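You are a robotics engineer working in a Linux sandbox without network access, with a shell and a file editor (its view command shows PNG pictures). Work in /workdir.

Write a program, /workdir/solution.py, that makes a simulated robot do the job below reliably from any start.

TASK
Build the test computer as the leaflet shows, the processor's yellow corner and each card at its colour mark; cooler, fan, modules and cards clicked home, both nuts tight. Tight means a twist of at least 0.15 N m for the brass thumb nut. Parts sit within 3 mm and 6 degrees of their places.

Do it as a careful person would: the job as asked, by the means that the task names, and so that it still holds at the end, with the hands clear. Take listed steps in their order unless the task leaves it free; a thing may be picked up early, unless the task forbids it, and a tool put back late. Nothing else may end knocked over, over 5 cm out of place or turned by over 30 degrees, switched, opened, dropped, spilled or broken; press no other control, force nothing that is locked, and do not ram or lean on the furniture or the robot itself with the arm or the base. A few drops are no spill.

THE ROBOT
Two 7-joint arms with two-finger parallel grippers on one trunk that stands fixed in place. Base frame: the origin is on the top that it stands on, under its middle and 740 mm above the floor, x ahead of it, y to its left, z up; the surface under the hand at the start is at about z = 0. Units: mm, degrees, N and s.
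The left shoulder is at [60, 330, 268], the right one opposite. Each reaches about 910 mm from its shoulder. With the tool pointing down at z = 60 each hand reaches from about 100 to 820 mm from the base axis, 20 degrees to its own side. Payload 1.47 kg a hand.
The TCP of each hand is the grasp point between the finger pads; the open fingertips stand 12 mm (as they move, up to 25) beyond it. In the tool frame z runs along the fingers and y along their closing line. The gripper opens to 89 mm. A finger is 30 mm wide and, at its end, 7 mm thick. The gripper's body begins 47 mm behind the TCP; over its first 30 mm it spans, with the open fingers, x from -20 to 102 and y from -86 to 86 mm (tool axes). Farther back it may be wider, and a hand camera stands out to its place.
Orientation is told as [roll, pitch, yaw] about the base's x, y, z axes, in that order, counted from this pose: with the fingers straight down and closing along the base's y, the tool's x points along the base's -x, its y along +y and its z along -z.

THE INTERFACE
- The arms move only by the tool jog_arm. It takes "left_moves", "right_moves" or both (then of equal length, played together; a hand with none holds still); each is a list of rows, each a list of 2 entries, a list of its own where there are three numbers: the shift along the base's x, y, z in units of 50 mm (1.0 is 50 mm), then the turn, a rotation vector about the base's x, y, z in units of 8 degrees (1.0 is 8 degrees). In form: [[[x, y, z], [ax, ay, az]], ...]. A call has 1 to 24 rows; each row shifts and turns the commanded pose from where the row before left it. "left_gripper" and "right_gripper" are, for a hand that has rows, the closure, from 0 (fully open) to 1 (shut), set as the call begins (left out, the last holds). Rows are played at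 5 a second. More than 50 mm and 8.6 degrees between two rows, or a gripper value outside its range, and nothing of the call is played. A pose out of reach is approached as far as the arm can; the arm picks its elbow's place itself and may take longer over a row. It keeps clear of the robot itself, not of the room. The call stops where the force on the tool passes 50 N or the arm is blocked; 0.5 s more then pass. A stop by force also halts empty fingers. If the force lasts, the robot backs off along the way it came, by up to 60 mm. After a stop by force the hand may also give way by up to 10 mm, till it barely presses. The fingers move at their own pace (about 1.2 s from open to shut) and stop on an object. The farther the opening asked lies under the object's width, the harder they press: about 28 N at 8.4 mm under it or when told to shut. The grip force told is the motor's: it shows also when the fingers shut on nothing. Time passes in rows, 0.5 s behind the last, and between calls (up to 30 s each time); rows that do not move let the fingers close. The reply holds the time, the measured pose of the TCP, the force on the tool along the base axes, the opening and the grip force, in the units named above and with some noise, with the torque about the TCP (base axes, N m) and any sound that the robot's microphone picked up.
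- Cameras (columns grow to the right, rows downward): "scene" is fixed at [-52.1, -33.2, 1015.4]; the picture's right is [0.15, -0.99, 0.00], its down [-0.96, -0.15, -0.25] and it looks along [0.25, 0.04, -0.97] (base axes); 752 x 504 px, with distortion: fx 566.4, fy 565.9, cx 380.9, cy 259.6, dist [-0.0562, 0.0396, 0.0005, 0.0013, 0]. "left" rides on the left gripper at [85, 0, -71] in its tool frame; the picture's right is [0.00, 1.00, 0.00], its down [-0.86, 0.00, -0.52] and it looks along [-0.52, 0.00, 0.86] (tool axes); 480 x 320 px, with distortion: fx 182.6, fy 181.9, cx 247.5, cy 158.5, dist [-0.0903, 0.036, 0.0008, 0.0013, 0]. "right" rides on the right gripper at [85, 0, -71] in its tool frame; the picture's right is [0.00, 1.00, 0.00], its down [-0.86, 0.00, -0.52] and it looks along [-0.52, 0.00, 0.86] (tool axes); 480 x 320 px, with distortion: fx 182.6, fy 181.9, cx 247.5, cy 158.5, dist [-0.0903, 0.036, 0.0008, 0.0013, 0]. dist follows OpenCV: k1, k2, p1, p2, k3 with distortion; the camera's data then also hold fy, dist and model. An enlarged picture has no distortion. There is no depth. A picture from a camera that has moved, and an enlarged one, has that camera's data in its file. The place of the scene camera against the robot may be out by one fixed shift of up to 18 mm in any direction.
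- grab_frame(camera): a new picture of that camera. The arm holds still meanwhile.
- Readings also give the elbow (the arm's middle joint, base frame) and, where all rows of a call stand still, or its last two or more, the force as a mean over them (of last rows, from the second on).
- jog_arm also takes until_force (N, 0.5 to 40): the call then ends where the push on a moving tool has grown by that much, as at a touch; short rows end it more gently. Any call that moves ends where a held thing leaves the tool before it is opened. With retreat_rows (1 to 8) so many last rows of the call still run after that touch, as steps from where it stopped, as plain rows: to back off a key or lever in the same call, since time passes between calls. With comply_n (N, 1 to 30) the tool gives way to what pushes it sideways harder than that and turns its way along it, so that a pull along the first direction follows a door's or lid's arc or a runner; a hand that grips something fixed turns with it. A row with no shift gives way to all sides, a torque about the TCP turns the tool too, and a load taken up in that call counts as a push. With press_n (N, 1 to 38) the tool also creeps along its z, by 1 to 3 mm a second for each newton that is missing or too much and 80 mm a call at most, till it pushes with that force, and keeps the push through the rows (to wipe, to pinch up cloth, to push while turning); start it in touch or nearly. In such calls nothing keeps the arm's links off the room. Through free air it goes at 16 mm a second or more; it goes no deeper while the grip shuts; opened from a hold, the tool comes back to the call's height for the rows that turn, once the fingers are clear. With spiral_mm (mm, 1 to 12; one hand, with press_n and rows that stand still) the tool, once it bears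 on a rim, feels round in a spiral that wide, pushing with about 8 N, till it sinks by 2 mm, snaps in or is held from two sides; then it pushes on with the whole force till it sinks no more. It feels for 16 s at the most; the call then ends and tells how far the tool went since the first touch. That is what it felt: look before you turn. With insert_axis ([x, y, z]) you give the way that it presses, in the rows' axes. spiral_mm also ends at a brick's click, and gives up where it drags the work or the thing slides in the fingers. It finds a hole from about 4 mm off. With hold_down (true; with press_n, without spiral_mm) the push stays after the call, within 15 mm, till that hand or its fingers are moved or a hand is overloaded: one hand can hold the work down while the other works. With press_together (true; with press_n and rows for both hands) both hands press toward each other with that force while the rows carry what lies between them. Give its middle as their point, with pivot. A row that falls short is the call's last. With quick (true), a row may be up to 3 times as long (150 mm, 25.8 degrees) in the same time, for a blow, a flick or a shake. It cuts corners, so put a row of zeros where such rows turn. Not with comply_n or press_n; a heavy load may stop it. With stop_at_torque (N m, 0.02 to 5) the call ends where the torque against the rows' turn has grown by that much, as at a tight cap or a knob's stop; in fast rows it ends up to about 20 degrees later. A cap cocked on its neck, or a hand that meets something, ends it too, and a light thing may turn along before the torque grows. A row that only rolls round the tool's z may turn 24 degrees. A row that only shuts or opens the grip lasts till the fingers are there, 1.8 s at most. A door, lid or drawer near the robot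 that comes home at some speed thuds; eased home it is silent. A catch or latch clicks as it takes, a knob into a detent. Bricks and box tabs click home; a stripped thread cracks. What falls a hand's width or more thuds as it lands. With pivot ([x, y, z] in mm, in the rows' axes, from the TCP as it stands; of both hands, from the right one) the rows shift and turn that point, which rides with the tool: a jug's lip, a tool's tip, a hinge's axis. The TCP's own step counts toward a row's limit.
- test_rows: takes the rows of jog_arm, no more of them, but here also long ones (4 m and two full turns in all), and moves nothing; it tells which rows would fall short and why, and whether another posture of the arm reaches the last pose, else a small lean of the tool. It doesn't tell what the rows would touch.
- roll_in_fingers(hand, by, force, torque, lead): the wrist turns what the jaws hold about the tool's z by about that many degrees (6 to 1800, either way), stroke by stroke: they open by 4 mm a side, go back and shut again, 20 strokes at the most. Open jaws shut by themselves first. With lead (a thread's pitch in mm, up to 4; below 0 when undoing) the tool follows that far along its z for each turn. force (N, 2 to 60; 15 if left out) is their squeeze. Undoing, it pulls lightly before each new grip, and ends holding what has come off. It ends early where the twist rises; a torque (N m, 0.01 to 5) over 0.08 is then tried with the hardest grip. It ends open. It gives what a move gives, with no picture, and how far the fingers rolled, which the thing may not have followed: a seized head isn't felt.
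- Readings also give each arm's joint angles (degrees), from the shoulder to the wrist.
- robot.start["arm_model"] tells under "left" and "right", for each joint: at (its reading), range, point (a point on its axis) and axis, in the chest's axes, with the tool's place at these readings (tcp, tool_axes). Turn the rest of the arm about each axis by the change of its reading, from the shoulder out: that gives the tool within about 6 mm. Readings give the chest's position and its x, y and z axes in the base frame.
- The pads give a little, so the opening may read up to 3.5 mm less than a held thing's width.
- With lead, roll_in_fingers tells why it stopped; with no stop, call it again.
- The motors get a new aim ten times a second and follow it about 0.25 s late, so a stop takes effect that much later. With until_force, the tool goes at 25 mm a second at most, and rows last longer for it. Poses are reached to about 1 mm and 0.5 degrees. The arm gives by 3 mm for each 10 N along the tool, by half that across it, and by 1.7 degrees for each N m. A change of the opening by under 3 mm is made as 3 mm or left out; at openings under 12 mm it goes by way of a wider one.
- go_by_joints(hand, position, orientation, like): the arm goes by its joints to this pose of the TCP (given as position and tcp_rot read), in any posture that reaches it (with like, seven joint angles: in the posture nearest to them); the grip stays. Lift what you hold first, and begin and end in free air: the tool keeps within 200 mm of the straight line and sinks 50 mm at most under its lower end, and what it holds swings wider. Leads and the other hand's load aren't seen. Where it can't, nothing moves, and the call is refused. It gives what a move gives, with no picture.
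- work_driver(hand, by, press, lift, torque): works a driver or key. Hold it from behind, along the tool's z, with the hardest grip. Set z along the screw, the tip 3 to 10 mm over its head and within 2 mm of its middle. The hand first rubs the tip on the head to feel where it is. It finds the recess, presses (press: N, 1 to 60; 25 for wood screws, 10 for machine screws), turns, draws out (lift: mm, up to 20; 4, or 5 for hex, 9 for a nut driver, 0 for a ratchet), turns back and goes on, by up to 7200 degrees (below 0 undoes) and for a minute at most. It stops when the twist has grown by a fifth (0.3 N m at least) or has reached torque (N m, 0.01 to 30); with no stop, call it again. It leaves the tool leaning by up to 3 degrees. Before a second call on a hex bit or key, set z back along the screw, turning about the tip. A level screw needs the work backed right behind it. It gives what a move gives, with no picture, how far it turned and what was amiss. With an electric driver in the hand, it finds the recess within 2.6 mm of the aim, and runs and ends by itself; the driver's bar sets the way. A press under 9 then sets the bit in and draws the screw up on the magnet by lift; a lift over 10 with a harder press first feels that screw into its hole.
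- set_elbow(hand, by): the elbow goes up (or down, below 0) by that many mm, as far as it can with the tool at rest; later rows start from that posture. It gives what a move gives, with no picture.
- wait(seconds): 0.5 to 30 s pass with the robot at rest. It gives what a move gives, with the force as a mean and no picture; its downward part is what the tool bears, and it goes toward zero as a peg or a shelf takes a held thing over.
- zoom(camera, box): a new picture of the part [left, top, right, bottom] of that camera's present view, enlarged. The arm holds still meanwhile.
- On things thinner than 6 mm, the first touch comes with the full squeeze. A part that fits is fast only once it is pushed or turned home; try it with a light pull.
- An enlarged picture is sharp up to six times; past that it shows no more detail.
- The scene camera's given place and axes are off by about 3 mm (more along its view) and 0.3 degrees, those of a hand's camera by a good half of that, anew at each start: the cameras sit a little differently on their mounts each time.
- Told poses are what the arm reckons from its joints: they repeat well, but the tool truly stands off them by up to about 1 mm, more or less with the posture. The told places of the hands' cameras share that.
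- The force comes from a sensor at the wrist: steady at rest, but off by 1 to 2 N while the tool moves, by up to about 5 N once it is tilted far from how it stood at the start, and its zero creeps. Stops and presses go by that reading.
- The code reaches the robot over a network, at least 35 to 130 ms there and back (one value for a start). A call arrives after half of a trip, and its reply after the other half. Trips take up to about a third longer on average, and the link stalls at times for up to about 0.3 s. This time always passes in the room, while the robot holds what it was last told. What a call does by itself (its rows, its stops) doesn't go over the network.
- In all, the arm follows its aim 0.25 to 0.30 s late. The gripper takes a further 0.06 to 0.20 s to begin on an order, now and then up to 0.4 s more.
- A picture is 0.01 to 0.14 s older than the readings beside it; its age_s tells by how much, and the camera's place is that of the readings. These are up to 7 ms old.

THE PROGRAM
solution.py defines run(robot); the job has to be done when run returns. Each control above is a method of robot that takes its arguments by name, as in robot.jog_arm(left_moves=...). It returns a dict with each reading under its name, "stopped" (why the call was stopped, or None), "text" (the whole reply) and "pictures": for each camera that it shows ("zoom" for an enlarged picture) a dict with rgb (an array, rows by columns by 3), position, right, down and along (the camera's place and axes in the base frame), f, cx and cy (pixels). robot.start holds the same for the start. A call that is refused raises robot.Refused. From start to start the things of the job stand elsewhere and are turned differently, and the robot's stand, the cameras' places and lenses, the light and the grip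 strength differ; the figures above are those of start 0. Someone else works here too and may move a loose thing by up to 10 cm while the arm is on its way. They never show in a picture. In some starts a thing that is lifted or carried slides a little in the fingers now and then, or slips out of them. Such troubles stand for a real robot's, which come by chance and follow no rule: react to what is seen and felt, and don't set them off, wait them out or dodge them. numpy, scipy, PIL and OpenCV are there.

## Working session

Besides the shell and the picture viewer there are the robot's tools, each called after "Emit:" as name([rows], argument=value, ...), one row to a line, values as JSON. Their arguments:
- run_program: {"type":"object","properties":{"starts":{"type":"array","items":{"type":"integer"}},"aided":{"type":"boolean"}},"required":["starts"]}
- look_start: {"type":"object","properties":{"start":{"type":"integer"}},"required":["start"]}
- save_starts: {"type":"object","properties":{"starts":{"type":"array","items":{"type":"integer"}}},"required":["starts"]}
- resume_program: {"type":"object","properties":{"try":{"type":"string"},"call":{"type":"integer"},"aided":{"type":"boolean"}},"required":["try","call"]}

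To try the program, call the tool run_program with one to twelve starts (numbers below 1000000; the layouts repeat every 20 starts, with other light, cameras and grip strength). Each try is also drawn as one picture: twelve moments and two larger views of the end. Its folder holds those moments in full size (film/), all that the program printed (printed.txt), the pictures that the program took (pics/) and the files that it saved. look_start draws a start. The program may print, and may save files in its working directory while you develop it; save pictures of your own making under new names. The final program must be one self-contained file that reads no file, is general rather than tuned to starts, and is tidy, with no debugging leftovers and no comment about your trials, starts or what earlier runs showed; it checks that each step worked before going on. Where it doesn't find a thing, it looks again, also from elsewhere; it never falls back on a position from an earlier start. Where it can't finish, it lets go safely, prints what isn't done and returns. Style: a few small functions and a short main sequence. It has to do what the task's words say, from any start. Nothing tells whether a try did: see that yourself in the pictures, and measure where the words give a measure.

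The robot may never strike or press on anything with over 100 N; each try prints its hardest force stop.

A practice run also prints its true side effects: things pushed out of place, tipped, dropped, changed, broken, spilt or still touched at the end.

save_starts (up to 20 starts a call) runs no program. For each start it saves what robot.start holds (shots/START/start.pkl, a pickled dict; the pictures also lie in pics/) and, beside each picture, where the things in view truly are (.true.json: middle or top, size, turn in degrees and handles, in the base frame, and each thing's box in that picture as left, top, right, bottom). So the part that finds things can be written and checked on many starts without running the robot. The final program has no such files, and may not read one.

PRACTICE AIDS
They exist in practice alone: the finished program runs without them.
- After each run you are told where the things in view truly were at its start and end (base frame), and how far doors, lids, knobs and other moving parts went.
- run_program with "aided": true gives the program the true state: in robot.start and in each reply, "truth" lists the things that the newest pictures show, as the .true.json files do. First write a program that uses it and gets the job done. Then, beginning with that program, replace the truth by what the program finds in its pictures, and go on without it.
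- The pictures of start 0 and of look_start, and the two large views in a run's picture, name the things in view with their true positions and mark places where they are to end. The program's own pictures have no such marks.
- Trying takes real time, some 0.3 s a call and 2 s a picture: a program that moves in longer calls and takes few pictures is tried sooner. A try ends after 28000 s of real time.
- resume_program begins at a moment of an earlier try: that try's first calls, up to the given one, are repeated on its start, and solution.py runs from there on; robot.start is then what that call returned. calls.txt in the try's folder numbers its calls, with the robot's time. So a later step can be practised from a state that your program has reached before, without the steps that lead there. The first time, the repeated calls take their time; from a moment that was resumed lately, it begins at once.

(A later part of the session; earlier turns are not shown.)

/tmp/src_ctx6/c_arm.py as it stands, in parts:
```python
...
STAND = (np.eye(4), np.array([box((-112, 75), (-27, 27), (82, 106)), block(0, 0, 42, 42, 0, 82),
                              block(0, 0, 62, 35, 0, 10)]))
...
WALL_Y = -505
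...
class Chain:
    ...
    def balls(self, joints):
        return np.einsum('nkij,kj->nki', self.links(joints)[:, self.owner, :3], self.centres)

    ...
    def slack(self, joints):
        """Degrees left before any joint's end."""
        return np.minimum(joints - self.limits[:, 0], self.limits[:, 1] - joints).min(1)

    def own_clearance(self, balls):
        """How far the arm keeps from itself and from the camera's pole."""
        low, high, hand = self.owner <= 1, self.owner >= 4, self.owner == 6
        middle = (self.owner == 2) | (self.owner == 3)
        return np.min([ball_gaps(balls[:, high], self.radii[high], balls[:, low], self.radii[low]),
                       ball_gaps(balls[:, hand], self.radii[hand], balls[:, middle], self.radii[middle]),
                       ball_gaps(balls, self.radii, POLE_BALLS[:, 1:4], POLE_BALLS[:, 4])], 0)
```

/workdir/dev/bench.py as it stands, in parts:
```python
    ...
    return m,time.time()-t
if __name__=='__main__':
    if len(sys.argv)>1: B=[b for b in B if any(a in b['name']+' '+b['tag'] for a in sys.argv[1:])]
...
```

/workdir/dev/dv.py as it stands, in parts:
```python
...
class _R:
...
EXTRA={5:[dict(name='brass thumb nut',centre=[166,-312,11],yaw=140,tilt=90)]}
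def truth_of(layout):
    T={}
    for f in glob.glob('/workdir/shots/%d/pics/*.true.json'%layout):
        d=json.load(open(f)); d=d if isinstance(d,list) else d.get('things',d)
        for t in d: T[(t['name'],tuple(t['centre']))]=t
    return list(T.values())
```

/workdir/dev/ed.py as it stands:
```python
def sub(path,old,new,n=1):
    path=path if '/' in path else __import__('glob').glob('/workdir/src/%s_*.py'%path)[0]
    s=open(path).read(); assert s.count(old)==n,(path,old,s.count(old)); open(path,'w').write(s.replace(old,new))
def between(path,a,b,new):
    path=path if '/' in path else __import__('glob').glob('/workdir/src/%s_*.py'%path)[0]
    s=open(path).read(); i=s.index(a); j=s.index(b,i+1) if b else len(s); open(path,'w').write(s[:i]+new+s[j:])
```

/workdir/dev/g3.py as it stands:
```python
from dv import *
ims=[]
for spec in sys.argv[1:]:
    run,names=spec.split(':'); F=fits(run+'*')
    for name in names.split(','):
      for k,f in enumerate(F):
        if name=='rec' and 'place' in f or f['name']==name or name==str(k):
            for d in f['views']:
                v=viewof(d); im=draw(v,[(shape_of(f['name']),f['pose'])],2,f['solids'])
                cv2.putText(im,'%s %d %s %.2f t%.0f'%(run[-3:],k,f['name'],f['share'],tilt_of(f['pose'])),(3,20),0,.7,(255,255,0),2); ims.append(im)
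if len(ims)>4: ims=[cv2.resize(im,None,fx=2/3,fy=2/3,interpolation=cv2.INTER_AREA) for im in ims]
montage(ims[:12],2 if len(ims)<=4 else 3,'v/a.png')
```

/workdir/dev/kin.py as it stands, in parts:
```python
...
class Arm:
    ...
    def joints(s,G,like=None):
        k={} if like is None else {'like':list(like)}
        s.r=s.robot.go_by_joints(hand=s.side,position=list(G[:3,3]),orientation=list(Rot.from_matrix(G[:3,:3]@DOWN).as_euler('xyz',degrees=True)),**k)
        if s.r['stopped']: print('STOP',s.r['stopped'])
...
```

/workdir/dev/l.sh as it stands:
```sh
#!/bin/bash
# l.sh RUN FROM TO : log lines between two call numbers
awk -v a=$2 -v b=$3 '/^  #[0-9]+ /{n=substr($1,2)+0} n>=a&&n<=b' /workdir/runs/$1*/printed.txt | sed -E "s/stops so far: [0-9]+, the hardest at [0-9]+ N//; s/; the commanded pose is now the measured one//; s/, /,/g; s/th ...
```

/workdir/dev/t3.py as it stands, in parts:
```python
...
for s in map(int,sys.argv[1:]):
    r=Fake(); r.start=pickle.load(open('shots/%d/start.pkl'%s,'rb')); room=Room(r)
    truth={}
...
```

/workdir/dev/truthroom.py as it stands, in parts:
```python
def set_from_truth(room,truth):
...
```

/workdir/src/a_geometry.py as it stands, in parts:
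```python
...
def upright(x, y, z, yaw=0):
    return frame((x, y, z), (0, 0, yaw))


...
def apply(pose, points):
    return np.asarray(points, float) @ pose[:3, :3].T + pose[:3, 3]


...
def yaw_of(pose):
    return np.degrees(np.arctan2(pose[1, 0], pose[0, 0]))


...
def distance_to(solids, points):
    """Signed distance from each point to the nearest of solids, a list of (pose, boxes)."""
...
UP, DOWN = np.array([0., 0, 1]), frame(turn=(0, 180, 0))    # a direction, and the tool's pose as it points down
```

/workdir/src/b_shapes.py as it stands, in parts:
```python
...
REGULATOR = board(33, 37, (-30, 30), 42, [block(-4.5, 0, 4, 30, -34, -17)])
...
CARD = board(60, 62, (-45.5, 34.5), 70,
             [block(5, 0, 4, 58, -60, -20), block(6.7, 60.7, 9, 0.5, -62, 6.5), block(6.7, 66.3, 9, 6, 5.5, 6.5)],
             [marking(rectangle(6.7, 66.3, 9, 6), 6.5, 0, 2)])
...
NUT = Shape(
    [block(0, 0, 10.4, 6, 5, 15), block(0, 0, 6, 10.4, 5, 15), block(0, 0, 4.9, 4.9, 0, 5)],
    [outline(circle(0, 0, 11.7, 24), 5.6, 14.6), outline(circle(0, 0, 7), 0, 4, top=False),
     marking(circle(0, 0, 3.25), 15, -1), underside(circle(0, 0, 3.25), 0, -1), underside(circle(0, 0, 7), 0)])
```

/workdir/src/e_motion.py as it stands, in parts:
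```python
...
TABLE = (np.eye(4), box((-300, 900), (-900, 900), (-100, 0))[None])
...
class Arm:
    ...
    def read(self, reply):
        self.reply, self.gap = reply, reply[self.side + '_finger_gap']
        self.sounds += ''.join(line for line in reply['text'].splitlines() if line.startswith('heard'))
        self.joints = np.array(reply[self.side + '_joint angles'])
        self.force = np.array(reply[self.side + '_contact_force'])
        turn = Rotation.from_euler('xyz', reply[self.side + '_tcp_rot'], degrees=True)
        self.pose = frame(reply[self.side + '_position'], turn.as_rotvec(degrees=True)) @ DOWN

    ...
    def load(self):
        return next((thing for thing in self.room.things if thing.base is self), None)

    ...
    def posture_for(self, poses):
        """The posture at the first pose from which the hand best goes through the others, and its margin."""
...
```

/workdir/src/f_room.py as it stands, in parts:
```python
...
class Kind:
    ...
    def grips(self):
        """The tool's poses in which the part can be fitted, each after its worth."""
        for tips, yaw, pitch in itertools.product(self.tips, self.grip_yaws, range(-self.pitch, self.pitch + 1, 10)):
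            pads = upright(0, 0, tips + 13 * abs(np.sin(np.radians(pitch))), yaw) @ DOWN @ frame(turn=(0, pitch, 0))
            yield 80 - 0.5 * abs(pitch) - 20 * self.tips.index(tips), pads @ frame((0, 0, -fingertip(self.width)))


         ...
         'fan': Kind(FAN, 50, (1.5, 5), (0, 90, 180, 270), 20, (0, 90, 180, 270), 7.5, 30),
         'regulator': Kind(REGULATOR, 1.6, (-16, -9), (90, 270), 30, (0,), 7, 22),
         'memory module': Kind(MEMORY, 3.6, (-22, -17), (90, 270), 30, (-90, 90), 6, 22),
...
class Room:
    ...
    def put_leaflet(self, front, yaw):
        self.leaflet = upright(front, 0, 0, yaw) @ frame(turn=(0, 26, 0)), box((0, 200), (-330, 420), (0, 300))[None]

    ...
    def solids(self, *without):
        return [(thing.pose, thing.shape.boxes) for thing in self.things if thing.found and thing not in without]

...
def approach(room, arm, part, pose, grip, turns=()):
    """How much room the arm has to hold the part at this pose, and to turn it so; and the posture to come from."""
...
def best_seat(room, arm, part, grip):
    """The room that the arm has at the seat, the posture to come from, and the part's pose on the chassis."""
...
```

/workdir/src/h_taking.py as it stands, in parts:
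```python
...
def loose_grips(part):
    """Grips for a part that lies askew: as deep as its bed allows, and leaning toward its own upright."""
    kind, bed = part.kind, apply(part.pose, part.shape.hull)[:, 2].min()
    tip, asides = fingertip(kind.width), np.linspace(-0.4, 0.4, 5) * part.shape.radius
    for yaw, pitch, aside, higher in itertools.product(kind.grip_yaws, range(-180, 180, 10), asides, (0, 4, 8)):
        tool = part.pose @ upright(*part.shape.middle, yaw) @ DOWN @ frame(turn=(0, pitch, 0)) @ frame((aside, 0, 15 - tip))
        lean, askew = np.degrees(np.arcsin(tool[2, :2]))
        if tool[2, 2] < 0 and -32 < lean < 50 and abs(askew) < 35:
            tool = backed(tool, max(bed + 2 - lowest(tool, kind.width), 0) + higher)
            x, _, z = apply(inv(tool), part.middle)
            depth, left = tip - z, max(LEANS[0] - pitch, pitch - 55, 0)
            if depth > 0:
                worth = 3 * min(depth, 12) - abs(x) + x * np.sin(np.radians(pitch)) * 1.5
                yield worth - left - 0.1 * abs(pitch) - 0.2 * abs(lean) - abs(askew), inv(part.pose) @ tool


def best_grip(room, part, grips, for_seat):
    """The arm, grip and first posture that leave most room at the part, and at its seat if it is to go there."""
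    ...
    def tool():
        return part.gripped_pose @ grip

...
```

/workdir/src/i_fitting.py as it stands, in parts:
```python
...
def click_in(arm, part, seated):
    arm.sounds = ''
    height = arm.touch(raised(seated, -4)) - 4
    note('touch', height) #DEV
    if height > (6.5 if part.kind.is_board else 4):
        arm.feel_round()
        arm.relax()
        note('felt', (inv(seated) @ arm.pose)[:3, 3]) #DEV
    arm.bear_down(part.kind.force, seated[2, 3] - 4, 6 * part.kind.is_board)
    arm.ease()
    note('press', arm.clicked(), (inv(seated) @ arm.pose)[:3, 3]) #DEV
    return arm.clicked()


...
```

```bash
cd /workdir && python3 dev/sum.py 043 bad 900
```

```text
##### 043_start40 10 nut#469: {rec#133 NUT 0.84 x2 [201 -325 17] tilt 2} 
   !! solution.py:1293: RuntimeWarning: invalid value encountered in arcsin
      
   !! lean,askew = np.degrees(np.arcsin(tool[2,:2]))
      pick left tilt 0.0 tool tilt 10.0 mid [-0.6 0 22.4] Nt90 Nt87 [g23.7] lay [276.0 -102.2 29.6] tool tilt 10.0 part tilt 0.0 margin 26.0 <#497 heard: thud | stopped (left hand): the held thing left the tool> 
   !! nut: the left arm was stopped on its way
      Cs89 Cs88 Cr93 Cr93 Cr93 Cr93 Nt94 {rec#143 NUT 0.02 x1 [179 -344 14] tilt 101} {rec#144 NUT 0.07 x1 [433 -177 14] tilt 111} {rec#145 NUT 0.02 x1 [190 -334 14] tilt 35} surveyed s513 ['nut'] {rec#146 NUT 0.04 x1 [438 -120 14] tilt 65} {rec#147 NUT 0.11 x1 [10 -69 16] tilt 117} {rec#148 NUT 0.10 x1 [-20 -269 16] tilt 104} {rec#149 NUT 0.02 x1 [80 -138 15] tilt 87} 
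   !! nut: the right arm has no free way
      Cs88 Cs88 Cr98 Cr98 Cr93 Cr9
RESULT [10] real 1065 cpu 339 zoo 229/118 go_ 158/146 jog 297/277 wai 14/9
##### 043_start41 5 mem#234: pick left tilt 4.6 tool tilt 0.0 mid [-0 0 18.2] My91 My85 [g4.1] <#250 stopped in row 4 (left hand): the held thing left the tool> 
   !! memory module: the left hand met something
      Cs87 Cs87 Cr78 Cr77 Cr82 Cr83 Cd98 Cd66 Cd70 Br67 Nt88 Nt92 {rec#102 MEMORY 0.92 x1 [181 -162 19] tilt 13} surveyed s269 [] {rec#103 MEMORY 0.90 x2 [185 -167 28] tilt 12} pick left tilt 12.4 tool tilt 0.0 mid [-0 0 18.2] My68 My68 <#288 TOUCH> 
   !! memory module: the left hand met something
      Cs87 Cs87 Cr82 Cr82 Cr84 Cr86 Cd96 Cd72 Cd73 Br67 Nt77 Nt90 {rec#118 MEMORY 0.25 x1 [480 196 15] tilt 117} {rec#119 MEMORY 0.09 x1 [-34 481 18] tilt 20} surveyed s309 [] {rec#120 MEMORY 0.17 x2 [478 204 23] tilt 123} 
   !! memory module: no hand can take it to its place
      surveyed s335 ['memory module'] {rec#133 MEMORY 0.20 x1 [26 -511 18] tilt 79} 
   !! memory module: the right arm has no fr
RESULT [5] real 492 cpu 132 zoo 166/67 go_ 83/64 jog 149/125 wai 14/5
##### 043_start44 11 nut#557: {rec#128 NUT 0.87 x2 [207 -325 12] tilt 90} pick left tilt 90.3 tool tilt 9.6 mid [6.7 -0 16.7] Nt82 Nt47(#130 -0,-0,-0,0,0,0) [g0.0] 
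   !! nut: the fingers missed it
      Cs78 Cs78 Cr88 Cr94 Cr85 Cr85 {rec#137 NUT 0.75 x1 [197 -387 15] tilt 91} surveyed s595 [] {rec#138 NUT 0.88 x2 [195 -388 11] tilt 91} pick right tilt 90.6 tool tilt 29.4 mid [-1.1 0 22.2] Nt73 Nt77 [g22.9] lay [440 99.2 25.1] tool tilt 70.0 part tilt 50.0 margin 16.0 {rec#141 NUT 0.88 x2 [442 112 8] tilt 2} pick left tilt 0.0 tool tilt 0.0 mid [-0 0 18.6] Nt90 Nt87 [g23.2] seat 35.0 0.0 Cs82 Nt76 Sd79 Cs81 Nt86 touch 5.3 sank to [-0.5 0.0 -4.6] pull [1.8 -3.8 -6.9] T.. [g22.9] T-21 Cs87 Nt77 check [-0.1 -0.1 -0.7] [-0.1 0.4 -0.0]
RESULT built real 1074 cpu 142 zoo 164/71 go_ 109/107 jog 482/618 wai 4/1
##### 043_start45 3 regulator#144: pick right tilt 1.1 tool tilt 0.0 mid [0 3.8 29.5] Rr87 Rr74 [g7.3] 
   !! regulator: the fingers missed it
      surveyed s181 [] pick right tilt 1.8 tool tilt 0.0 mid [0 3.8 29.5] Rr91 Rr86 [g7.7] 
   !! regulator: the fingers missed it
      surveyed s216 [] pick right tilt 0.4 tool tilt 0.0 mid [0 3.8 29.5] Rr85 Rr78 [g7.3] 
   !! regulator: the fingers missed it
      surveyed s251 [] pick right tilt 0.0 tool tilt 0.0 mid [0 3.8 29.5] Rr85 Rr80 [g1.8] <#264 stopped in row 3 (right hand): the force on the tool passed its limit at 50 N (the readings are from after the stop)> Fs97 Rr89 tilt -0.8 seat 35.0 0.0 Cs94 Cs83 touch 5.1 press True [-0.7 -0.4 0.0]
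5 mem#326: pick left tilt 0.2 tool tilt 0.0 mid [-0 0 18.2] My89 My83 [g3.5] Fs84 My87 tilt 0.9 seat 19.7 90.0 Cs78 Cs88 touch 6.7 <#355 the left tool went since the first touch: [-1.9, 1.0, -4.1]> felt [-0.4 2.0 -1.9] press True [-0.4 2.0 -1.9]
11 nut#649: {rec#176 NUT 0.81 x2 [166 -311 12] tilt 91} pick right tilt 91.0 tool tilt 28.9 mid [-0.9 -0 22.1] 
   !! REFUSED go_by_joints it found no way there; nothing moved
      
   !! nut: it found no way there; nothing moved
      Cs80 Cs78 Cr84 Cr84 Cr76 Cr77 {rec#183 NUT 0.61 x1 [169 -311 13] tilt 93} surveyed s672 [] {rec#184 NUT 0.81 x2 [166 -311 12] tilt 91} pick right tilt 91.1 tool tilt 28.9 mid [-0.9 -0 22.1] 
   !! REFUSED go_by_joints it found no way there; nothing moved
      
   !! nut: it found no way there; nothing moved
      Cs73 Cs73 Cr89 Cr89 Cr77 Cr77 {rec#191 NUT 0.56 x1 [170 -311 14] tilt 92} surveyed s695 [] {rec#192 NUT 0.79 x2 [166 -311 11] tilt 92} pick right tilt 91.7 tool tilt 28.2 mid [-0.7 -0 22.0] 
   !! REFUSED go_by_joints it found no way there; nothing moved
      
   !! nut: it found no way there; nothing moved
      Cs77 Cs77 Cr85 Cr86 Cr76 Cr77 {
RESULT [11] real 1080 cpu 272 zoo 245/88 go_ 152/148 jog 387/420 wai 20/6
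##### 043_start46 4 mem#188: pick left tilt 4.3 tool tilt 0.0 mid [-0 0 18.2] My93 My85 [g4.0] Fs83 My72 My71 My71 tilt 1.5 seat 28.0 -90.0 Cs92 Cs87 touch 8.3 <#217 the left tool went since the first touch: [0.0, -0.2, -6.8] |  | stopped in row 4 (left hand): the force on the tool passed its limit at 65 N (the rea> felt [1.1 -0.9 -0.1] press True [1.1 -0.9 -0.3]
5 mem#223: 
   !! memory module: no hand can take it to its place
      surveyed s245 [] pick right tilt 1.1 tool tilt 30.0 mid [0 0 24.7] My95 My92 [g3.6] Fs79 My74 My74 My74 tilt -0.3 seat 1.5 -90.0 Cs64 Cs60 touch 3.5 press True [-0.0 0.8 1.9]
11 nut#583: {rec#148 NUT 0.84 x2 [196 -286 18] tilt 2} 
   !! solution.py:1293: RuntimeWarning: invalid value encountered in arcsin
      
   !! lean,askew = np.degrees(np.arcsin(tool[2,:2]))
      pick left tilt 0.0 tool tilt 10.0 mid [-0.6 -0 22.4] Nt91 Nt91 [g22.8] lay [397.5 155.8 30.1] tool tilt 10.0 part tilt 0.0 margin 35.0 {rec#151 NUT 0.79 x2 [399 160 7] tilt 2} pick left tilt 0.0 tool tilt 0.0 mid [-0 0 18.6] Nt88 Nt44(#153 -0,0,-0,-0,-0,-0) [g0.0] 
   !! nut: the fingers missed it
      Cs69 Cs72 Cr83 Cr83 Cr61 Cr61 {rec#160 NUT 0.69 x1 [348 217 12] tilt 5} surveyed s650 [] {rec#161 NUT 0.85 x2 [346 214 7] tilt 2} pick left tilt 0.0 tool tilt 0.0 mid [-0 -0 18.6] Nt87 Nt84 [g23.2] seat 35.0 30.0 Cs87 Nt75 Sd71 Cs90 Nt75 touch 5.6 sank to [0.9 0.2 -5.3] pull [2.8 -2.5 -6.4] T.. [g22.8] T-18 [g23.6] T-13 Cs95 Nt76 check [-0.0 0.1 -0.0] [-0.2 -0.3 0.0]
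RESULT built real 1020 cpu 125 zoo 174/68 go_ 112/97 jog 500/600 wai 6/3
##### 043_start47 0 processor#0: Fs97 Fs91 ??23 ??22 ??85 ??22 Cs75 Cs75 ??29 ??27 ??48 ??16 ??20 ??26 ??26 ??23 Cr48(#16 -4,2,-0,0,-0,-0) Cr36(#17 -0,0,-0,0,-0,-0) 
   !! processor: the chip holder is not to be seen
      Cs73 Cs73 ??29 ??27 ??50 ??19 ??21 ??26 ??23 ??22 Cr49(#28 -4,2,-0,0,-0,-0) Cr36(#29 -0,0,-0,0,-0,-0) 
   !! processor: the chip holder is not to be seen
      Cs73 Cs73 ??29 ??27 ??49 ??17 ??18 ??26 ??25 ??25 Cr47(#40 -4,2,-0,-0,-0,-0) Cr36(#41 -0,0,-0,0,-0,-0) 
   !! processor: the chip holder is not to be seen
      Cs73 Cs73 ??28 ??27 ??50 ??19 ??24 ??24 ??22 ??24 Cr47(#52 -4,2,-0,-0,-0,-0) Cr36(#53 -0,0,-0,0,-0,-0) 
   !! processor: the chip holder is not to be seen
      Cs74 Cs74 ??28 ??26 ??50 ??18 ??20 ??26 ??24 ??25 Cr48(#64 -4,2,-0,0,-0,-0) Cr38(#65 -0,0,-0,0,-0,-0) 
   !! processor: the chip holder is not to be seen
      Cs74 Cs73 ??28 ??27 ??49 ??17 ??23 ??24 ??23 ??26 Cr4
RESULT [0] real 110 cpu 23 zoo 32/14 go_ 17/5 wai 14/5
##### 043_start48 5 mem#208: 
   !! memory module: no hand can take it to its place
      surveyed s229 [] 
   !! memory module: no hand can take it to its place
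      surveyed s248 [] 
   !! memory module: no hand can take it to its place
      surveyed s267 [] 
   !! memory module: no hand can take it to its place
      surveyed s286 [] 
   !! memory module: no hand can take it to its place
      surveyed s305 [] 
   !! memory module: no hand can take it to its place
      surveyed s324 [] 
   !! memory module: no hand can take it to its place
     
RESULT [5] real 366 cpu 75 zoo 153/59 go_ 48/29 jog 116/103 wai 14/9
##### 043_start49 4 mem#182: pick right tilt 6.9 tool tilt 30.0 mid [0 0 24.7] My88 My87 [g4.0] Fs86 My78 tilt -1.2 seat 33.0 90.0 Cs84 Cs74 touch 8.1 <#219 the right tool went since the first touch: [0.2, -1.7, -3.2]> felt [-1.4 0.6 -1.5] press True [-1.3 0.4 0.5]
10 nut#437: {rec#114 NUT 0.88 x2 [422 -394 18] tilt 1} 
   !! solution.py:1293: RuntimeWarning: invalid value encountered in arcsin
      
   !! lean,askew = np.degrees(np.arcsin(tool[2,:2]))
      pick right tilt 0.0 tool tilt 0.0 mid [5.6 -0 19.6] Nt70 Nt73 [g23.2] lay [445.0 -180 26.6] tool tilt 0.0 part tilt 0.0 margin 24.0 {rec#117 NUT 0.83 x2 [441 -180 8] tilt 2} pick right tilt 0.0 tool tilt 0.0 mid [0 -0 19.6] Nt96 Nt86 [g23.2] lay [440.3 -180 27.3] tool tilt 0.0 part tilt 0.0 margin 24.1 {rec#120 NUT 0.85 x2 [439 -180 8] tilt 1} pick right tilt 0.0 tool tilt 0.0 mid [0 -0 19.6] Nt100 Nt93 [g23.6] lay [439.9 -180 27.2] tool tilt 0.0 part tilt 0.0 margin 24.0 {rec#123 NUT 0.79 x2 [442 -180 6] tilt 1} pick right tilt 0.0 tool tilt 0.0 mid [0 0 19.6] Nt90 Nt86 [g23.2] lay [440.1 -180 27.7] tool tilt 0.0 part tilt 0.0 margin 24.2 
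   !! nut: no hand can take it to its place
      Cs7
RESULT [10] real 2450 cpu 1126 zoo 305/109 go_ 269/438 jog 665/612 wai 14/4
```

```bash
cd /workdir && cat dev/truthroom.py; dev/l.sh 043_start45 150 166 210; dev/l.sh 043_start45 258 267 210
```

```text
def set_from_truth(room,truth):
    by={}
    for t in truth: by.setdefault(t['name'],[]).append(t)
    def flat(t,z=0,turn=0): return upright(*t['centre'][:2],z,t['yaw']+turn)
    room.chassis.place=flat(by['test computer chassis'][0]); room.holders[0].place=flat(by['chip holder'][0]); room.holders[1].place=flat(by['card holder'][0])
    for p,n,k,dz in ((room.parts[1],'processor cooler',0,14),(room.parts[2],'cooler fan',0,6),(room.parts[10],'brass thumb nut',0,7.5),(room.parts[11],'brass thumb nut',1,7.5)):
        if k>=len(by.get(n,[])): p.tilt=99; continue
        t=by[n][k]; P=flat(t,t['centre'][2]-dz); p.tilt=t['tilt']
        if np.abs(P[:3,3]-p.pose[:3,3]).max()>4 or n[0]=='b': p.set(P,None)
    far=max(apply(t.pose,t.shape.skin)[:,0].max() for t in room.things); room.put_leaflet(max(far+10,417))
def truth_now(room):
    return room.robot.grab_frame(camera='scene')['truth']
 #150 232s go_ r p[346.4,-274.1,194.2] r[-0.1,0.0,-0.2] F[-0.6,-0.4,0.3] g58.1/0 [-41,-49,45,151,34,72,160] 
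 #151 234s jog r {'gripper': 0.87} p[346.3,-274.3,194.1] r[-0.1,-0.1,-0.2] F[-0.6,-0.5,0.2] g11.2/0 
 fit#66 REGULATOR 0.87 [-1.98 0.19 0. -0. 0.38 -0.01]
 #153 240s jog r {'force': 8} p[346.1,-272.6,91.2] r[-0.1,0.0,-0.2] F[-0.8,-0.4,0.3] g11.2/0 
 fit#67 REGULATOR 0.74 [-0.34 0.01 -0. -0. 0.14 -0.07]
 #155 241s jog r {'force': 8} p[346.2,-272.6,91.3] r[-0.1,0.0,-0.2] F[-0.8,-0.5,0.3] g11.2/0 
 #156 243s jog r {'force': 6} p[345.9,-272.2,66.3] r[-0.1,0.0,-0.2] F[-0.7,-0.6,0.3] g11.2/0 
 #157 244s jog r {'force': 6} p[346.9,-271.5,65.3] r[-0.1,0.0,-0.2] F[-0.6,-0.7,0.3] g11.2/0 
 #158 246s jog r {'force': 4} p[347.3,-272.0,62.7] r[-0.1,0.0,-0.2] F[-0.7,-0.6,0.4] g11.2/0 
 #159 247s jog r {'gripper': 1.0} p[347.6,-272.0,62.2] r[-0.1,0.0,-0.2] F[-0.8,-0.6,0.2] g7.3/28 
regulator: the fingers missed it
 #161 250s jog r {'gripper': 0.81} p[347.6,-272.0,62.2] r[-0.1,0.0,-0.2] F[-0.7,-0.7,0.3] g17.1/0 
 #162 252s jog r p[347.1,-271.9,82.4] r[-0.1,-0.1,-0.2] F[-0.5,-0.3,0.3] g17.1/0 
 #163 253s jog r p[347.2,-272.0,168.2] r[-0.1,0.0,-0.2] F[-0.7,-0.5,0.2] g17.1/0 
 #165 255s go_ l p[344.6,350.1,499.3] r[0.0,0.2,180.0] F[0.1,-0.1,-0.1] g88.9/0 [-4,-27,0,96,0,110,-4] 
 #166 258s go_ r p[365.5,-241.9,358.8] r[-1.8,-3.9,99.0] F[-0.8,-0.5,0.2] g17.1/0 [-20,-36,23,125,18,88,79] 
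 #258 346s jog r {'force': 8} p[346.5,-275.8,91.4] r[-0.1,0.1,-0.4] F[-0.7,-0.3,0.4] g11.2/0 
 fit#118 REGULATOR 0.80 [-0.08 -0.03 -0. 0. 0.26 -0.02]
 #260 348s jog r {'force': 8} p[346.5,-275.8,91.4] r[-0.1,0.1,-0.4] F[-0.7,-0.3,0.5] g11.2/0 
 #261 350s jog r {'force': 6} p[346.4,-275.2,66.1] r[-0.1,0.1,-0.4] F[-0.9,-0.5,0.5] g11.2/0 
 #262 351s jog r {'force': 6} p[346.9,-276.0,65.1] r[-0.1,0.1,-0.4] F[-0.7,-0.5,0.4] g11.2/0 
 #263 352s jog r {'force': 4} p[347.2,-276.0,62.6] r[-0.1,0.1,-0.4] F[-0.8,-0.6,0.5] g11.2/0 
 #264 354s jog r {'gripper': 1.0} p[346.4,-276.0,63.3] r[0.0,-0.1,-0.4] F[-0.9,-1.6,1.3] g1.8/24 stopped in row 3 (right hand): the force on the tool passed its limit at 50 N (the readings are from after the st
 #265 356s jog r p[347.0,-275.9,82.8] r[0.1,-0.1,-0.4] F[-0.8,-0.7,0.1] g1.8/24 
 #266 357s jog r p[346.8,-275.2,194.7] r[0.4,-0.1,-0.4] F[-0.9,-0.5,0.1] g1.8/24 
 #267 359s go_ r p[350.9,-114.0,284.4] r[1.6,-6.5,85.6] F[-1.1,-0.9,-0.1] g1.8/24 [6,-27,22,132,17,72,115] 
```

```bash
cd /workdir && dev/l.sh 043_start46 214 221 330; dev/l.sh 043_start45 353 358 250; dev/l.sh 043_start49 217 223 250; python3 dev/sum.py 043 '[12] ' 400 | grep -oE "^(#####.{0,14})? ?[12] (cooler|fan)|touch.*" | cut -c1-200
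```

```text
 #215 336s jog l {'force': 6} p[144.7,3.9,57.3] r[0.1,0.5,-88.6] F[0.0,1.0,-0.3] g3.6/25 
 #216 337s jog l {'force': 4} p[145.2,4.5,57.6] r[0.2,0.5,-88.4] F[1.0,0.6,0.2] g4.0/26 stopped in row 2 (left hand): TOUCH
 * touch 8.36
 #217 346s jog l {'n': 10,'mm': 4} p[145.6,2.9,48.0] r[0.7,1.7,-88.7] F[-1.7,5.7,7.9] g4.0/25 the left tool went since the first touch: [0.0,-0.2,-6.8] | heard: snap | stopped in row 4 (left hand): the force on the tool passed its limit at 65 N (the readings are from after the stop)
 #218 348s jog l {'n': 1} p[143.7,5.0,49.4] r[0.8,2.1,-89.0] F[-2.8,-1.9,-2.2] g3.6/26 
 * felt [ 1.18 -0.93 -0.15]
 #219 349s jog l p[143.7,5.0,49.6] r[0.9,2.3,-89.1] F[-2.1,-2.5,-3.1] g3.6/26 
 * press True [ 1.18 -0.93 -0.35]
 #220 351s jog l {'gripper': 0.87} p[143.7,4.9,49.5] r[0.9,2.3,-89.1] F[0.5,1.0,0.0] g12.0/0 
 #221 353s jog l p[144.5,6.1,70.5] r[0.7,2.7,-88.6] F[0.4,0.7,-0.1] g12.0/0 
 #353 501s jog l {'force': 6} p[207.9,0.4,57.1] r[-0.1,0.0,91.7] F[-0.1,-0.8,1.1] g3.5/26 
 #354 502s jog l {'force': 4} p[207.9,0.4,55.7] r[0.0,0.0,91.7] F[0.6,-0.4,0.2] g3.5/25 stopped in row 3 (left hand): TOUCH
 * touch 6.78
 #355 519s jog l {'n': 10,'mm': 4} p[206.2,1.0,50.9] r[-1.6,-1.2,91.4] F[-3.8,1.6,12.3] g3.5/26 the left tool went since the first touch: [-1.9,1.0,-4.1] | heard: snap
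 #356 521s jog l {'n': 1} p[205.8,1.0,50.9] r[-2.1,-1.2,91.5] F[0.0,0.2,0.1] g3.5/26 
 * felt [-0.48 2.01 -1.98]
 #357 522s jog l p[205.8,1.0,50.9] r[-2.1,-1.2,91.5] F[-0.1,0.6,-0.1] g3.5/26 
 * press True [-0.48 2.01 -1.98]
 #358 524s jog l {'gripper': 0.87} p[205.8,1.0,50.8] r[-2.1,-1.2,91.5] F[-0.4,0.2,-0.3] g11.9/0 
 #217 339s jog r {'force': 6} p[301.7,14.1,61.6] r[-0.2,-30.7,-89.3] F[2.7,-2.0,-0.6] g4.0/26 
 #218 340s jog r {'force': 4} p[301.9,14.1,61.6] r[-0.4,-30.7,-89.2] F[2.4,-2.0,0.5] g4.0/26 stopped in row 1 (right hand): TOUCH
 * touch 8.16
 #219 357s jog r {'n': 10,'mm': 4} p[302.1,12.9,55.6] r[0.0,-30.3,-89.0] F[0.8,9.9,3.0] g3.6/26 the right tool went since the first touch: [0.2,-1.7,-3.2]
 #220 359s jog r {'n': 1} p[302.2,13.0,55.5] r[-0.3,-30.5,-89.0] F[1.5,1.8,-1.7] g3.6/26 
 * felt [-1.42 0.64 -1.56]
 #221 362s jog r p[302.2,12.4,54.9] r[-0.5,-30.0,-89.0] F[0.7,-1.0,5.9] g3.6/25 
 #222 364s jog r p[302.0,12.1,53.7] r[-0.1,-29.8,-89.2] F[2.8,1.7,7.5] g3.6/25 heard: snap
 #223 366s jog r p[302.0,12.0,53.7] r[-0.2,-29.8,-89.0] F[1.1,1.2,0.8] g3.6/25 
 * press True [-1.37 0.43 0.5 ]
##### 043_start40 1 cooler
touch 6.4 felt [0.4 -0.3 -0.2] press True [0.4 -0.3 -0.2]
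2 fan
touch 5.5 felt [-0.5 -0.2 -0.3] press True [-0.7 -0.0 1.1]
##### 043_start41 1 cooler
touch 6.8 felt [-0.4 1.0 -1.6] press True [-0.6 1.1 0.0]
2 fan
touch 7.0 felt [-0.7 -0.3 -1] press True [-0.6 -0.6 0.3]
##### 043_start44 1 cooler
touch 1.8 press True [0.3 0.1 -0.2]
2 fan
touch 5.8 felt [-0.3 0.5 -1.1] press True [-0.0 0.4 0.5]
##### 043_start45 1 cooler
touch 6.7 felt [0.4 0.6 -1.6] press True [0.5 0.6 -0.5]
2 fan
touch 7.4 felt [-0.9 0.6 -1.2] press True [-0.5 0.6 0.3]
##### 043_start46 1 cooler
touch 7.0 felt [1.3 1.7 -2.5] press True [0.8 1.4 -1.1]
2 fan
touch 5.9 felt [0.1 1.2 0.4] press True [0.1 1.2 0.4]
##### 043_start48 1 cooler
touch 1.8 press True [-0.2 -0.2 0.0]
2 fan
touch 6.8 felt [-1.7 0.3 -0.2] press True [-1.2 0.8 1.0]
##### 043_start49 1 cooler
touch 1.7 press True [0.3 0.6 -0.3]
2 fan
touch 1.2 press True [-0.3 0.1 0.7]
```

```bash
cd /workdir && python3 dev/g3.py 043_start47:17 043_start41:102,103,105 && echo ok
```

```text
ok
```

View /workdir/v/a.png

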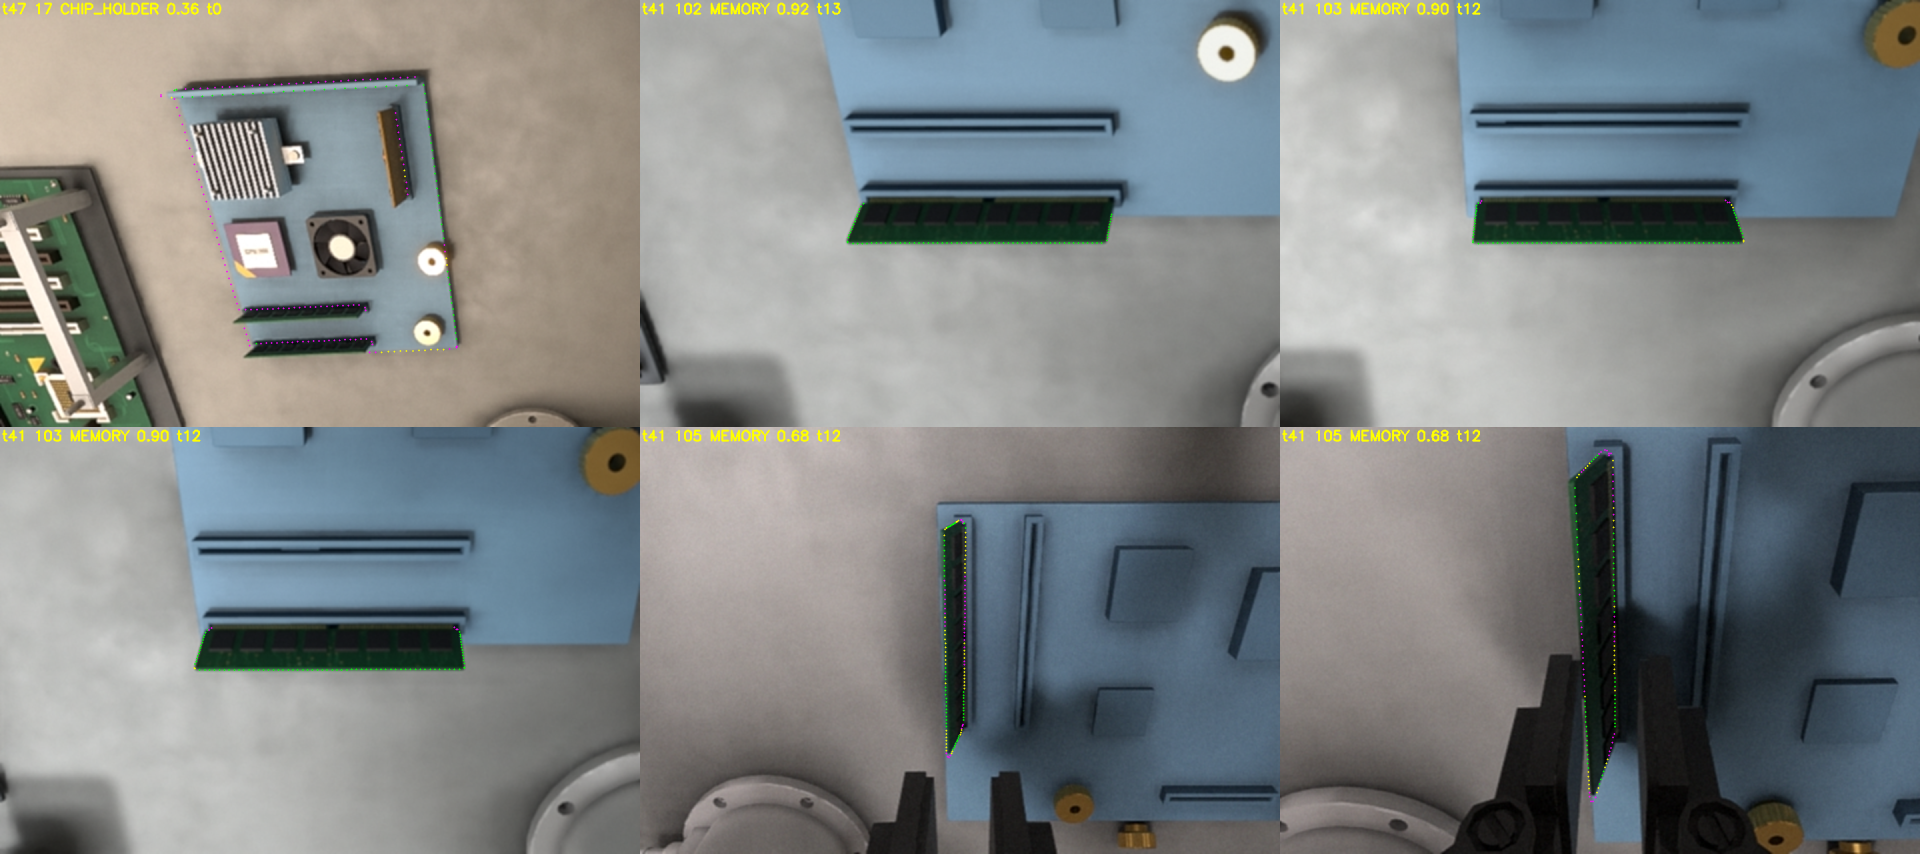

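```bash
cd /workdir && for f in runs/*/printed.txt; do awk -v r=$(echo $f | cut -c6-16) '/^==/{p=$0} /left the tool|thud/{s=$0; gsub(/stops so far[^|]*/,"",s); print r, p, "|", substr(s,1,75), (s~/thud/?"THUD":""), (s~/left the tool/?"LEFT":"")}' $f; done | cut -c1-170; echo; grep -c "^== [3-8] " runs/*/printed.txt | awk -F: '{s+=$2} END{print "board steps",s}';  grep -c "^== \([012]\|9\|1[01]\) " runs/*/printed.txt | awk -F: '{s+=$2} END{print "other steps",s}'; dev/l.sh 043_start41 246 253 150
```

```text
017_start14 == regulator |   #120 172s jog r {'gripper': 0.78} p[330.5, -299.7, 229.9] r[0.1, 0.1, 180 THUD 
017_start14 == memory module 1 |   #143 207s jog r {'gripper': 0.78} p[330.4, -299.8, 229.8] r[0.1, 0.0, 180 THUD 
017_start14 == red card |   #168 245s jog l {'gripper': 0.78} p[330.2, 300.1, 230.0] r[0.0, 0.1, 179. THUD 
027_start26 == processor |   #28 34s jog r  p[257.8, 18.5, 166.4] r[0.0, 0.1, -89.1] F[0.1, -0.3, -0.1 THUD LEFT
030_start41 == fan |   #127 175s go_ l  p[286.8, -12.1, 165.0] r[-2.3, -1.8, 161.5] F[-0.2, 0.2, THUD LEFT
030_start41 == nut 2 |   #397 589s jog l  p[251.4, -276.5, 158.9] r[0.1, 0.1, 90.0] F[-0.2, -0.4,   LEFT
033_start45  |   #1 656s rol l {'by': 100, 'force': 15, 'torque': 0.25, 'lead': 1} p[379.7 THUD 
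036_start42 == 1 cooler call 73 |   #96 166s jog r  p[319.0, -105.3, 168.9] r[0.3, 19.9, -21.7] F[-0.3, -0.2,  LEFT
042_start41 == 2 fan call 111 |   #163 255s go_ l  p[345.1, 350.2, 500.3] r[-0.1, 0.2, -180.0] F[-0.2, 0.0, THUD LEFT
042_start44 == 10 nut call 500 |   #525 853s jog r  p[298.3, -329.6, 154.3] r[-0.2, 0.0, 41.7] F[-1.0, -0.9,  LEFT
043_start40 == 10 nut call 469 |   #497 925s go_ l  p[262.8, -241.9, 232.0] r[-8.8, -0.6, 104.4] F[-0.5, -0. THUD LEFT
043_start41 == 5 memory module call 234 |   #250 426s jog l  p[187.5, -166.7, 172.0] r[0.0, -0.2, -89.5] F[-0.6, 0.1,  LEFT

board steps 54
other steps 57
 #246 419s jog l {'force': 6} p[187.4,-167.2,48.8] r[-0.1,-0.1,-89.5] F[-0.5,0.0,-0.2] g14.1/0 
 #247 420s jog l {'force': 4} p[187.4,-167.5,46.5] r[-0.1,-0.1,-89.5] F[-0.6,-0.3,0.0] g14.1/0 
 #248 422s jog l {'gripper': 1.0} p[186.4,-167.5,46.0] r[-0.2,-0.1,-89.7] F[-3.1,-0.4,-0.3] g4.1/26 
 #249 424s jog l p[187.6,-167.1,65.8] r[-0.1,-0.1,-89.5] F[-0.6,0.1,-0.3] g3.7/26 
 #250 426s jog l p[187.5,-166.7,172.0] r[0.0,-0.2,-89.5] F[-0.6,0.1,-0.2] g0.0/22 stopped in row 4 (left hand): the held thing left the tool
memory module: the left hand met something
 #252 429s jog r {'gripper': 0.76} p[345.1,-349.7,500.0] r[0.1,0.1,-179.8] F[-0.1,0.2,0.7] g21.8/0 
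```

```bash
cd /workdir && python3 - <<'E'
import sys; sys.path.insert(0,'dev')
from ed import *
sub('i',"if height > (6.5 if part.kind.is_board else 4):","if height > 4 and not part.kind.is_board:")
sub('f',"Kind(REGULATOR, 1.6, (-16, -9)","Kind(REGULATOR, 1.6, (-13, -9)")
sub('h',"np.arcsin(tool[2, :2])","np.arcsin(tool[2, :2].clip(-1, 1))")
E
cat > dev/r1.py <<'E'
from dv import *
from multiprocessing import Pool
exec(open('dev/truthroom.py').read())
def make(lay):
    r=_R(); r.start=pickle.load(open('shots/%d/start.pkl'%lay,'rb')); room=Room(r); T=truth_of(lay)+EXTRA.get(lay,[])
    set_from_truth(room,T); L=[t for t in T if 'leaflet' in t['name']]
    if L: room.put_leaflet(L[0]['centre'][0]-71,L[0]['yaw']+90) if 0 else None
    for arm in room.arms:
        place=upright(345,-350*arm.chain.mirror,500,180)@DOWN; arm.joints=arm.posture_for([place])[0]; arm.pose=arm.aim=place
    return room
def why(arm,joints):
    chain=arm.chain; balls=chain.balls(joints[None]); links=(chain.owner>0)&(chain.owner<6)
    S=[TABLE,STAND,arm.room.leaflet]+arm.room.solids()[:1]
    return dict(own=chain.own_clearance(balls)[0]-15,slack=3*(chain.slack(joints[None])[0]-4),wall=(balls[...,1]-chain.radii).min()-WALL_Y,sol=(distance_to(S,balls[:,links])-chain.radii[links]).min()-10,bent=2*min(joints[3]-35,joints[5]-15))
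def one(lay):
    cv2.setNumThreads(1); room=make(lay); out='%2d'%lay
    for k,p in enumerate(room.parts):
        if p.shape is CARD: pass
        c=best_grip(room,p,p.kind.grips(),True) if p.found and p.shape is not NUT else None
        if c:
            arm,g,_=c; out+=' %s%s%.0f/%.0f'%(p.name[0],arm.side[0].upper(),approach(room,arm,p,p.pose,g)[0],best_seat(room,arm,p,g)[0])
        else:
            G=list(p.kind.grips()); G=G[:1] if p.shape is NUT else G
            out+=' [%s seat %s]'%(p.name[0],'/'.join('%.0f'%max(best_seat(room,a,p,g)[0] for _,g in G) for a in room.arms))
            if p.shape is not NUT: out+='[pick %s]'%'/'.join('%.0f'%max(approach(room,a,p,p.pose,g)[0] for _,g in G) for a in room.arms)
        p.base,p.place=room.chassis,upright(*p.seat,p.kind.seat_yaws[0])
    return out
if __name__=='__main__':
    with Pool(2) as P:
        for o in P.imap(one,[int(a) for a in sys.argv[1:]] or range(20)): print(o,flush=True)
E
time python3 dev/r1.py
```

```text
multiprocessing.pool.RemoteTraceback: 
"""
Traceback (most recent call last):
  File "/workdir/dev/r1.py", line 16, in one
    cv2.setNumThreads(1); room=make(lay); out='%2d'%lay
                               ~~~~^^^^^
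  File "/workdir/dev/r1.py", line 5, in make
    r=_R(); r.start=pickle.load(open('shots/%d/start.pkl'%lay,'rb')); room=Room(r); T=truth_of(lay)+EXTRA.get(lay,[])
      ^^
NameError: name '_R' is not defined
"""

The above exception was the direct cause of the following exception:

Traceback (most recent call last):
  File "/workdir/dev/r1.py", line 30, in <module>
    for o in P.imap(one,[int(a) for a in sys.argv[1:]] or range(20)): print(o,flush=True)
             ~~~~~~^^^^^^^^^^^^^^^^^^^^^^^^^^^^^^^^^^^^^^^^^^^^^^^^^
NameError: name '_R' is not defined

real	0m0.589s
user	0m0.640s
sys	0m0.076s
```

```bash
cd /workdir && sed -i 's/^from multiprocessing import Pool/from dv import _R\nfrom multiprocessing import Pool/' dev/r1.py && time timeout 570 python3 dev/r1.py
```

```text
multiprocessing.pool.RemoteTraceback: 
"""
Traceback (most recent call last):
  File "/workdir/dev/r1.py", line 17, in one
    cv2.setNumThreads(1); room=make(lay); out='%2d'%lay
                               ~~~~^^^^^
  File "/workdir/dev/r1.py", line 7, in make
    set_from_truth(room,T); L=[t for t in T if 'leaflet' in t['name']]
    ~~~~~~~~~~~~~~^^^^^^^^
  File "<string>", line 10, in set_from_truth
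TypeError: Room.put_leaflet() missing 1 required positional argument: 'yaw'
"""

The above exception was the direct cause of the following exception:

Traceback (most recent call last):
  File "/workdir/dev/r1.py", line 31, in <module>
    for o in P.imap(one,[int(a) for a in sys.argv[1:]] or range(20)): print(o,flush=True)
             ~~~~~~^^^^^^^^^^^^^^^^^^^^^^^^^^^^^^^^^^^^^^^^^^^^^^^^^
TypeError: Room.put_leaflet() missing 1 required positional argument: 'yaw'

real	0m0.620s
user	0m0.685s
sys	0m0.077s
```

```bash
cd /workdir && python3 - <<'E'
import sys; sys.path.insert(0,'dev')
from dv import *
for r in sorted(glob.glob('runs/043*')):
    run=r[5:]; lay=int(run[-2:])%20
    CP=pickle.load(open(r+'/cp.pkl','rb')); k=[k for k in CP if str(k).startswith('s')]
    if not k: continue
    L=[t for t in truth_of(lay) if 'leaflet' in t['name']][0]; P=CP[k[0]]['room']['leaflet'][0]
    a=np.radians(L['yaw']+90); print(lay,L['centre'],L['yaw'],P[0,3],yaw_of(P).round(), 'front-centre %.0f'%(P[0,3]-(L['centre'][0]+np.tan(a)*L['centre'][1])))
E
```

```text
0 [520.0, 29.0, 133.0] -90.0 420.0 0.0 front-centre -100
1 [566.0, 62.0, 133.0] -87.0 488.0 -2.0 front-centre -81
4 [627.0, 48.0, 133.0] -88.0 448.0 0.0 front-centre -181
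5 [572.0, 146.0, 133.0] -90.0 476.0 -1.0 front-centre -96
6 [572.0, 55.0, 133.0] -93.0 472.0 -3.0 front-centre -97
8 [518.0, 34.0, 133.0] -89.0 420.0 1.0 front-centre -99
9 [613.0, -118.0, 133.0] -84.0 504.0 5.0 front-centre -97
```

```bash
cd /workdir && python3 - <<'E'
import sys; sys.path.insert(0,'dev')
from ed import *
sub('dev/truthroom.py',"    far=max(apply(t.pose,t.shape.skin)[:,0].max() for t in room.things); room.put_leaflet(max(far+10,417))\n","    L=by['computer leaflet'][0]; room.put_leaflet(L['centre'][0]+np.tan(np.radians(L['yaw']+90))*L['centre'][1]-98,L['yaw']+90)\n")
sub('dev/r1.py',"    if L: room.put_leaflet(L[0]['centre'][0]-71,L[0]['yaw']+90) if 0 else None\n","")
E
time timeout 570 python3 dev/r1.py
```

```text
 0 pL25/15 cL35/35 fL35/35 rL26/13 mR26/33 mR15/20 cL35/35 cL35/35 cL34/35 cL33/35 [n seat 35/35] [n seat 35/35]
 1 pR30/15 cR27/35 fL34/35 rR28/35 mL34/28 mL18/20 cL17/9 cL4/17 cL22/9 cL35/33 [n seat -52/-16] [n seat 18/26]
 2 pR34/15 cR25/35 fR25/35 rR35/35 mL29/35 mL35/19 cL35/35 cL35/35 cL35/35 cL34/35 [n seat 35/35] [n seat 35/35]
 3 pR30/15 cR26/30 fR33/35 rR27/35 mR22/35 mL35/20 cL35/35 cL35/35 cL35/35 cL35/35 [n seat 35/35] [n seat 35/35]
 4 pR33/15 cR30/29 fR26/35 rR24/0 mR35/35 mR22/19 cL35/35 cL35/35 cL35/35 cL28/35 [n seat 35/35] [n seat 35/35]
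 5 pR30/15 cR27/35 fR35/35 rR29/35 mL35/28 mL18/20 cL35/35 cL30/35 cL28/35 cL26/35 [n seat 35/35] [n seat 35/35]
 6 pR30/15 cR28/34 fR34/35 rR33/35 mL31/29 [m seat -6/-28][pick 35/25] cL35/34 cL30/35 cL29/35 cL27/35 [n seat 35/35] [n seat 35/35]
 7 pR26/15 cR26/35 fR28/35 rL35/25 mL29/20 mR35/10 cL34/35 cL30/35 cL22/35 cL35/35 [n seat 35/35] [n seat 35/35]multiprocessing.pool.RemoteTraceback: 
"""
Traceback (most recent call last):
  File "/workdir/dev/r1.py", line 16, in one
    cv2.setNumThreads(1); room=make(lay); out='%2d'%lay
                               ~~~~^^^^^
  File "/workdir/dev/r1.py", line 7, in make
    set_from_truth(room,T); L=[t for t in T if 'leaflet' in t['name']]
    ~~~~~~~~~~~~~~^^^^^^^^
  File "<string>", line 5, in set_from_truth
KeyError: 'card holder'
"""

The above exception was the direct cause of the following exception:

Traceback (most recent call last):
  File "/workdir/dev/r1.py", line 30, in <module>
    for o in P.imap(one,[int(a) for a in sys.argv[1:]] or range(20)): print(o,flush=True)
             ~~~~~~^^^^^^^^^^^^^^^^^^^^^^^^^^^^^^^^^^^^^^^^^^^^^^^^^
KeyError: 'card holder'

real	0m35.026s
user	1m8.289s
sys	0m0.936s
```

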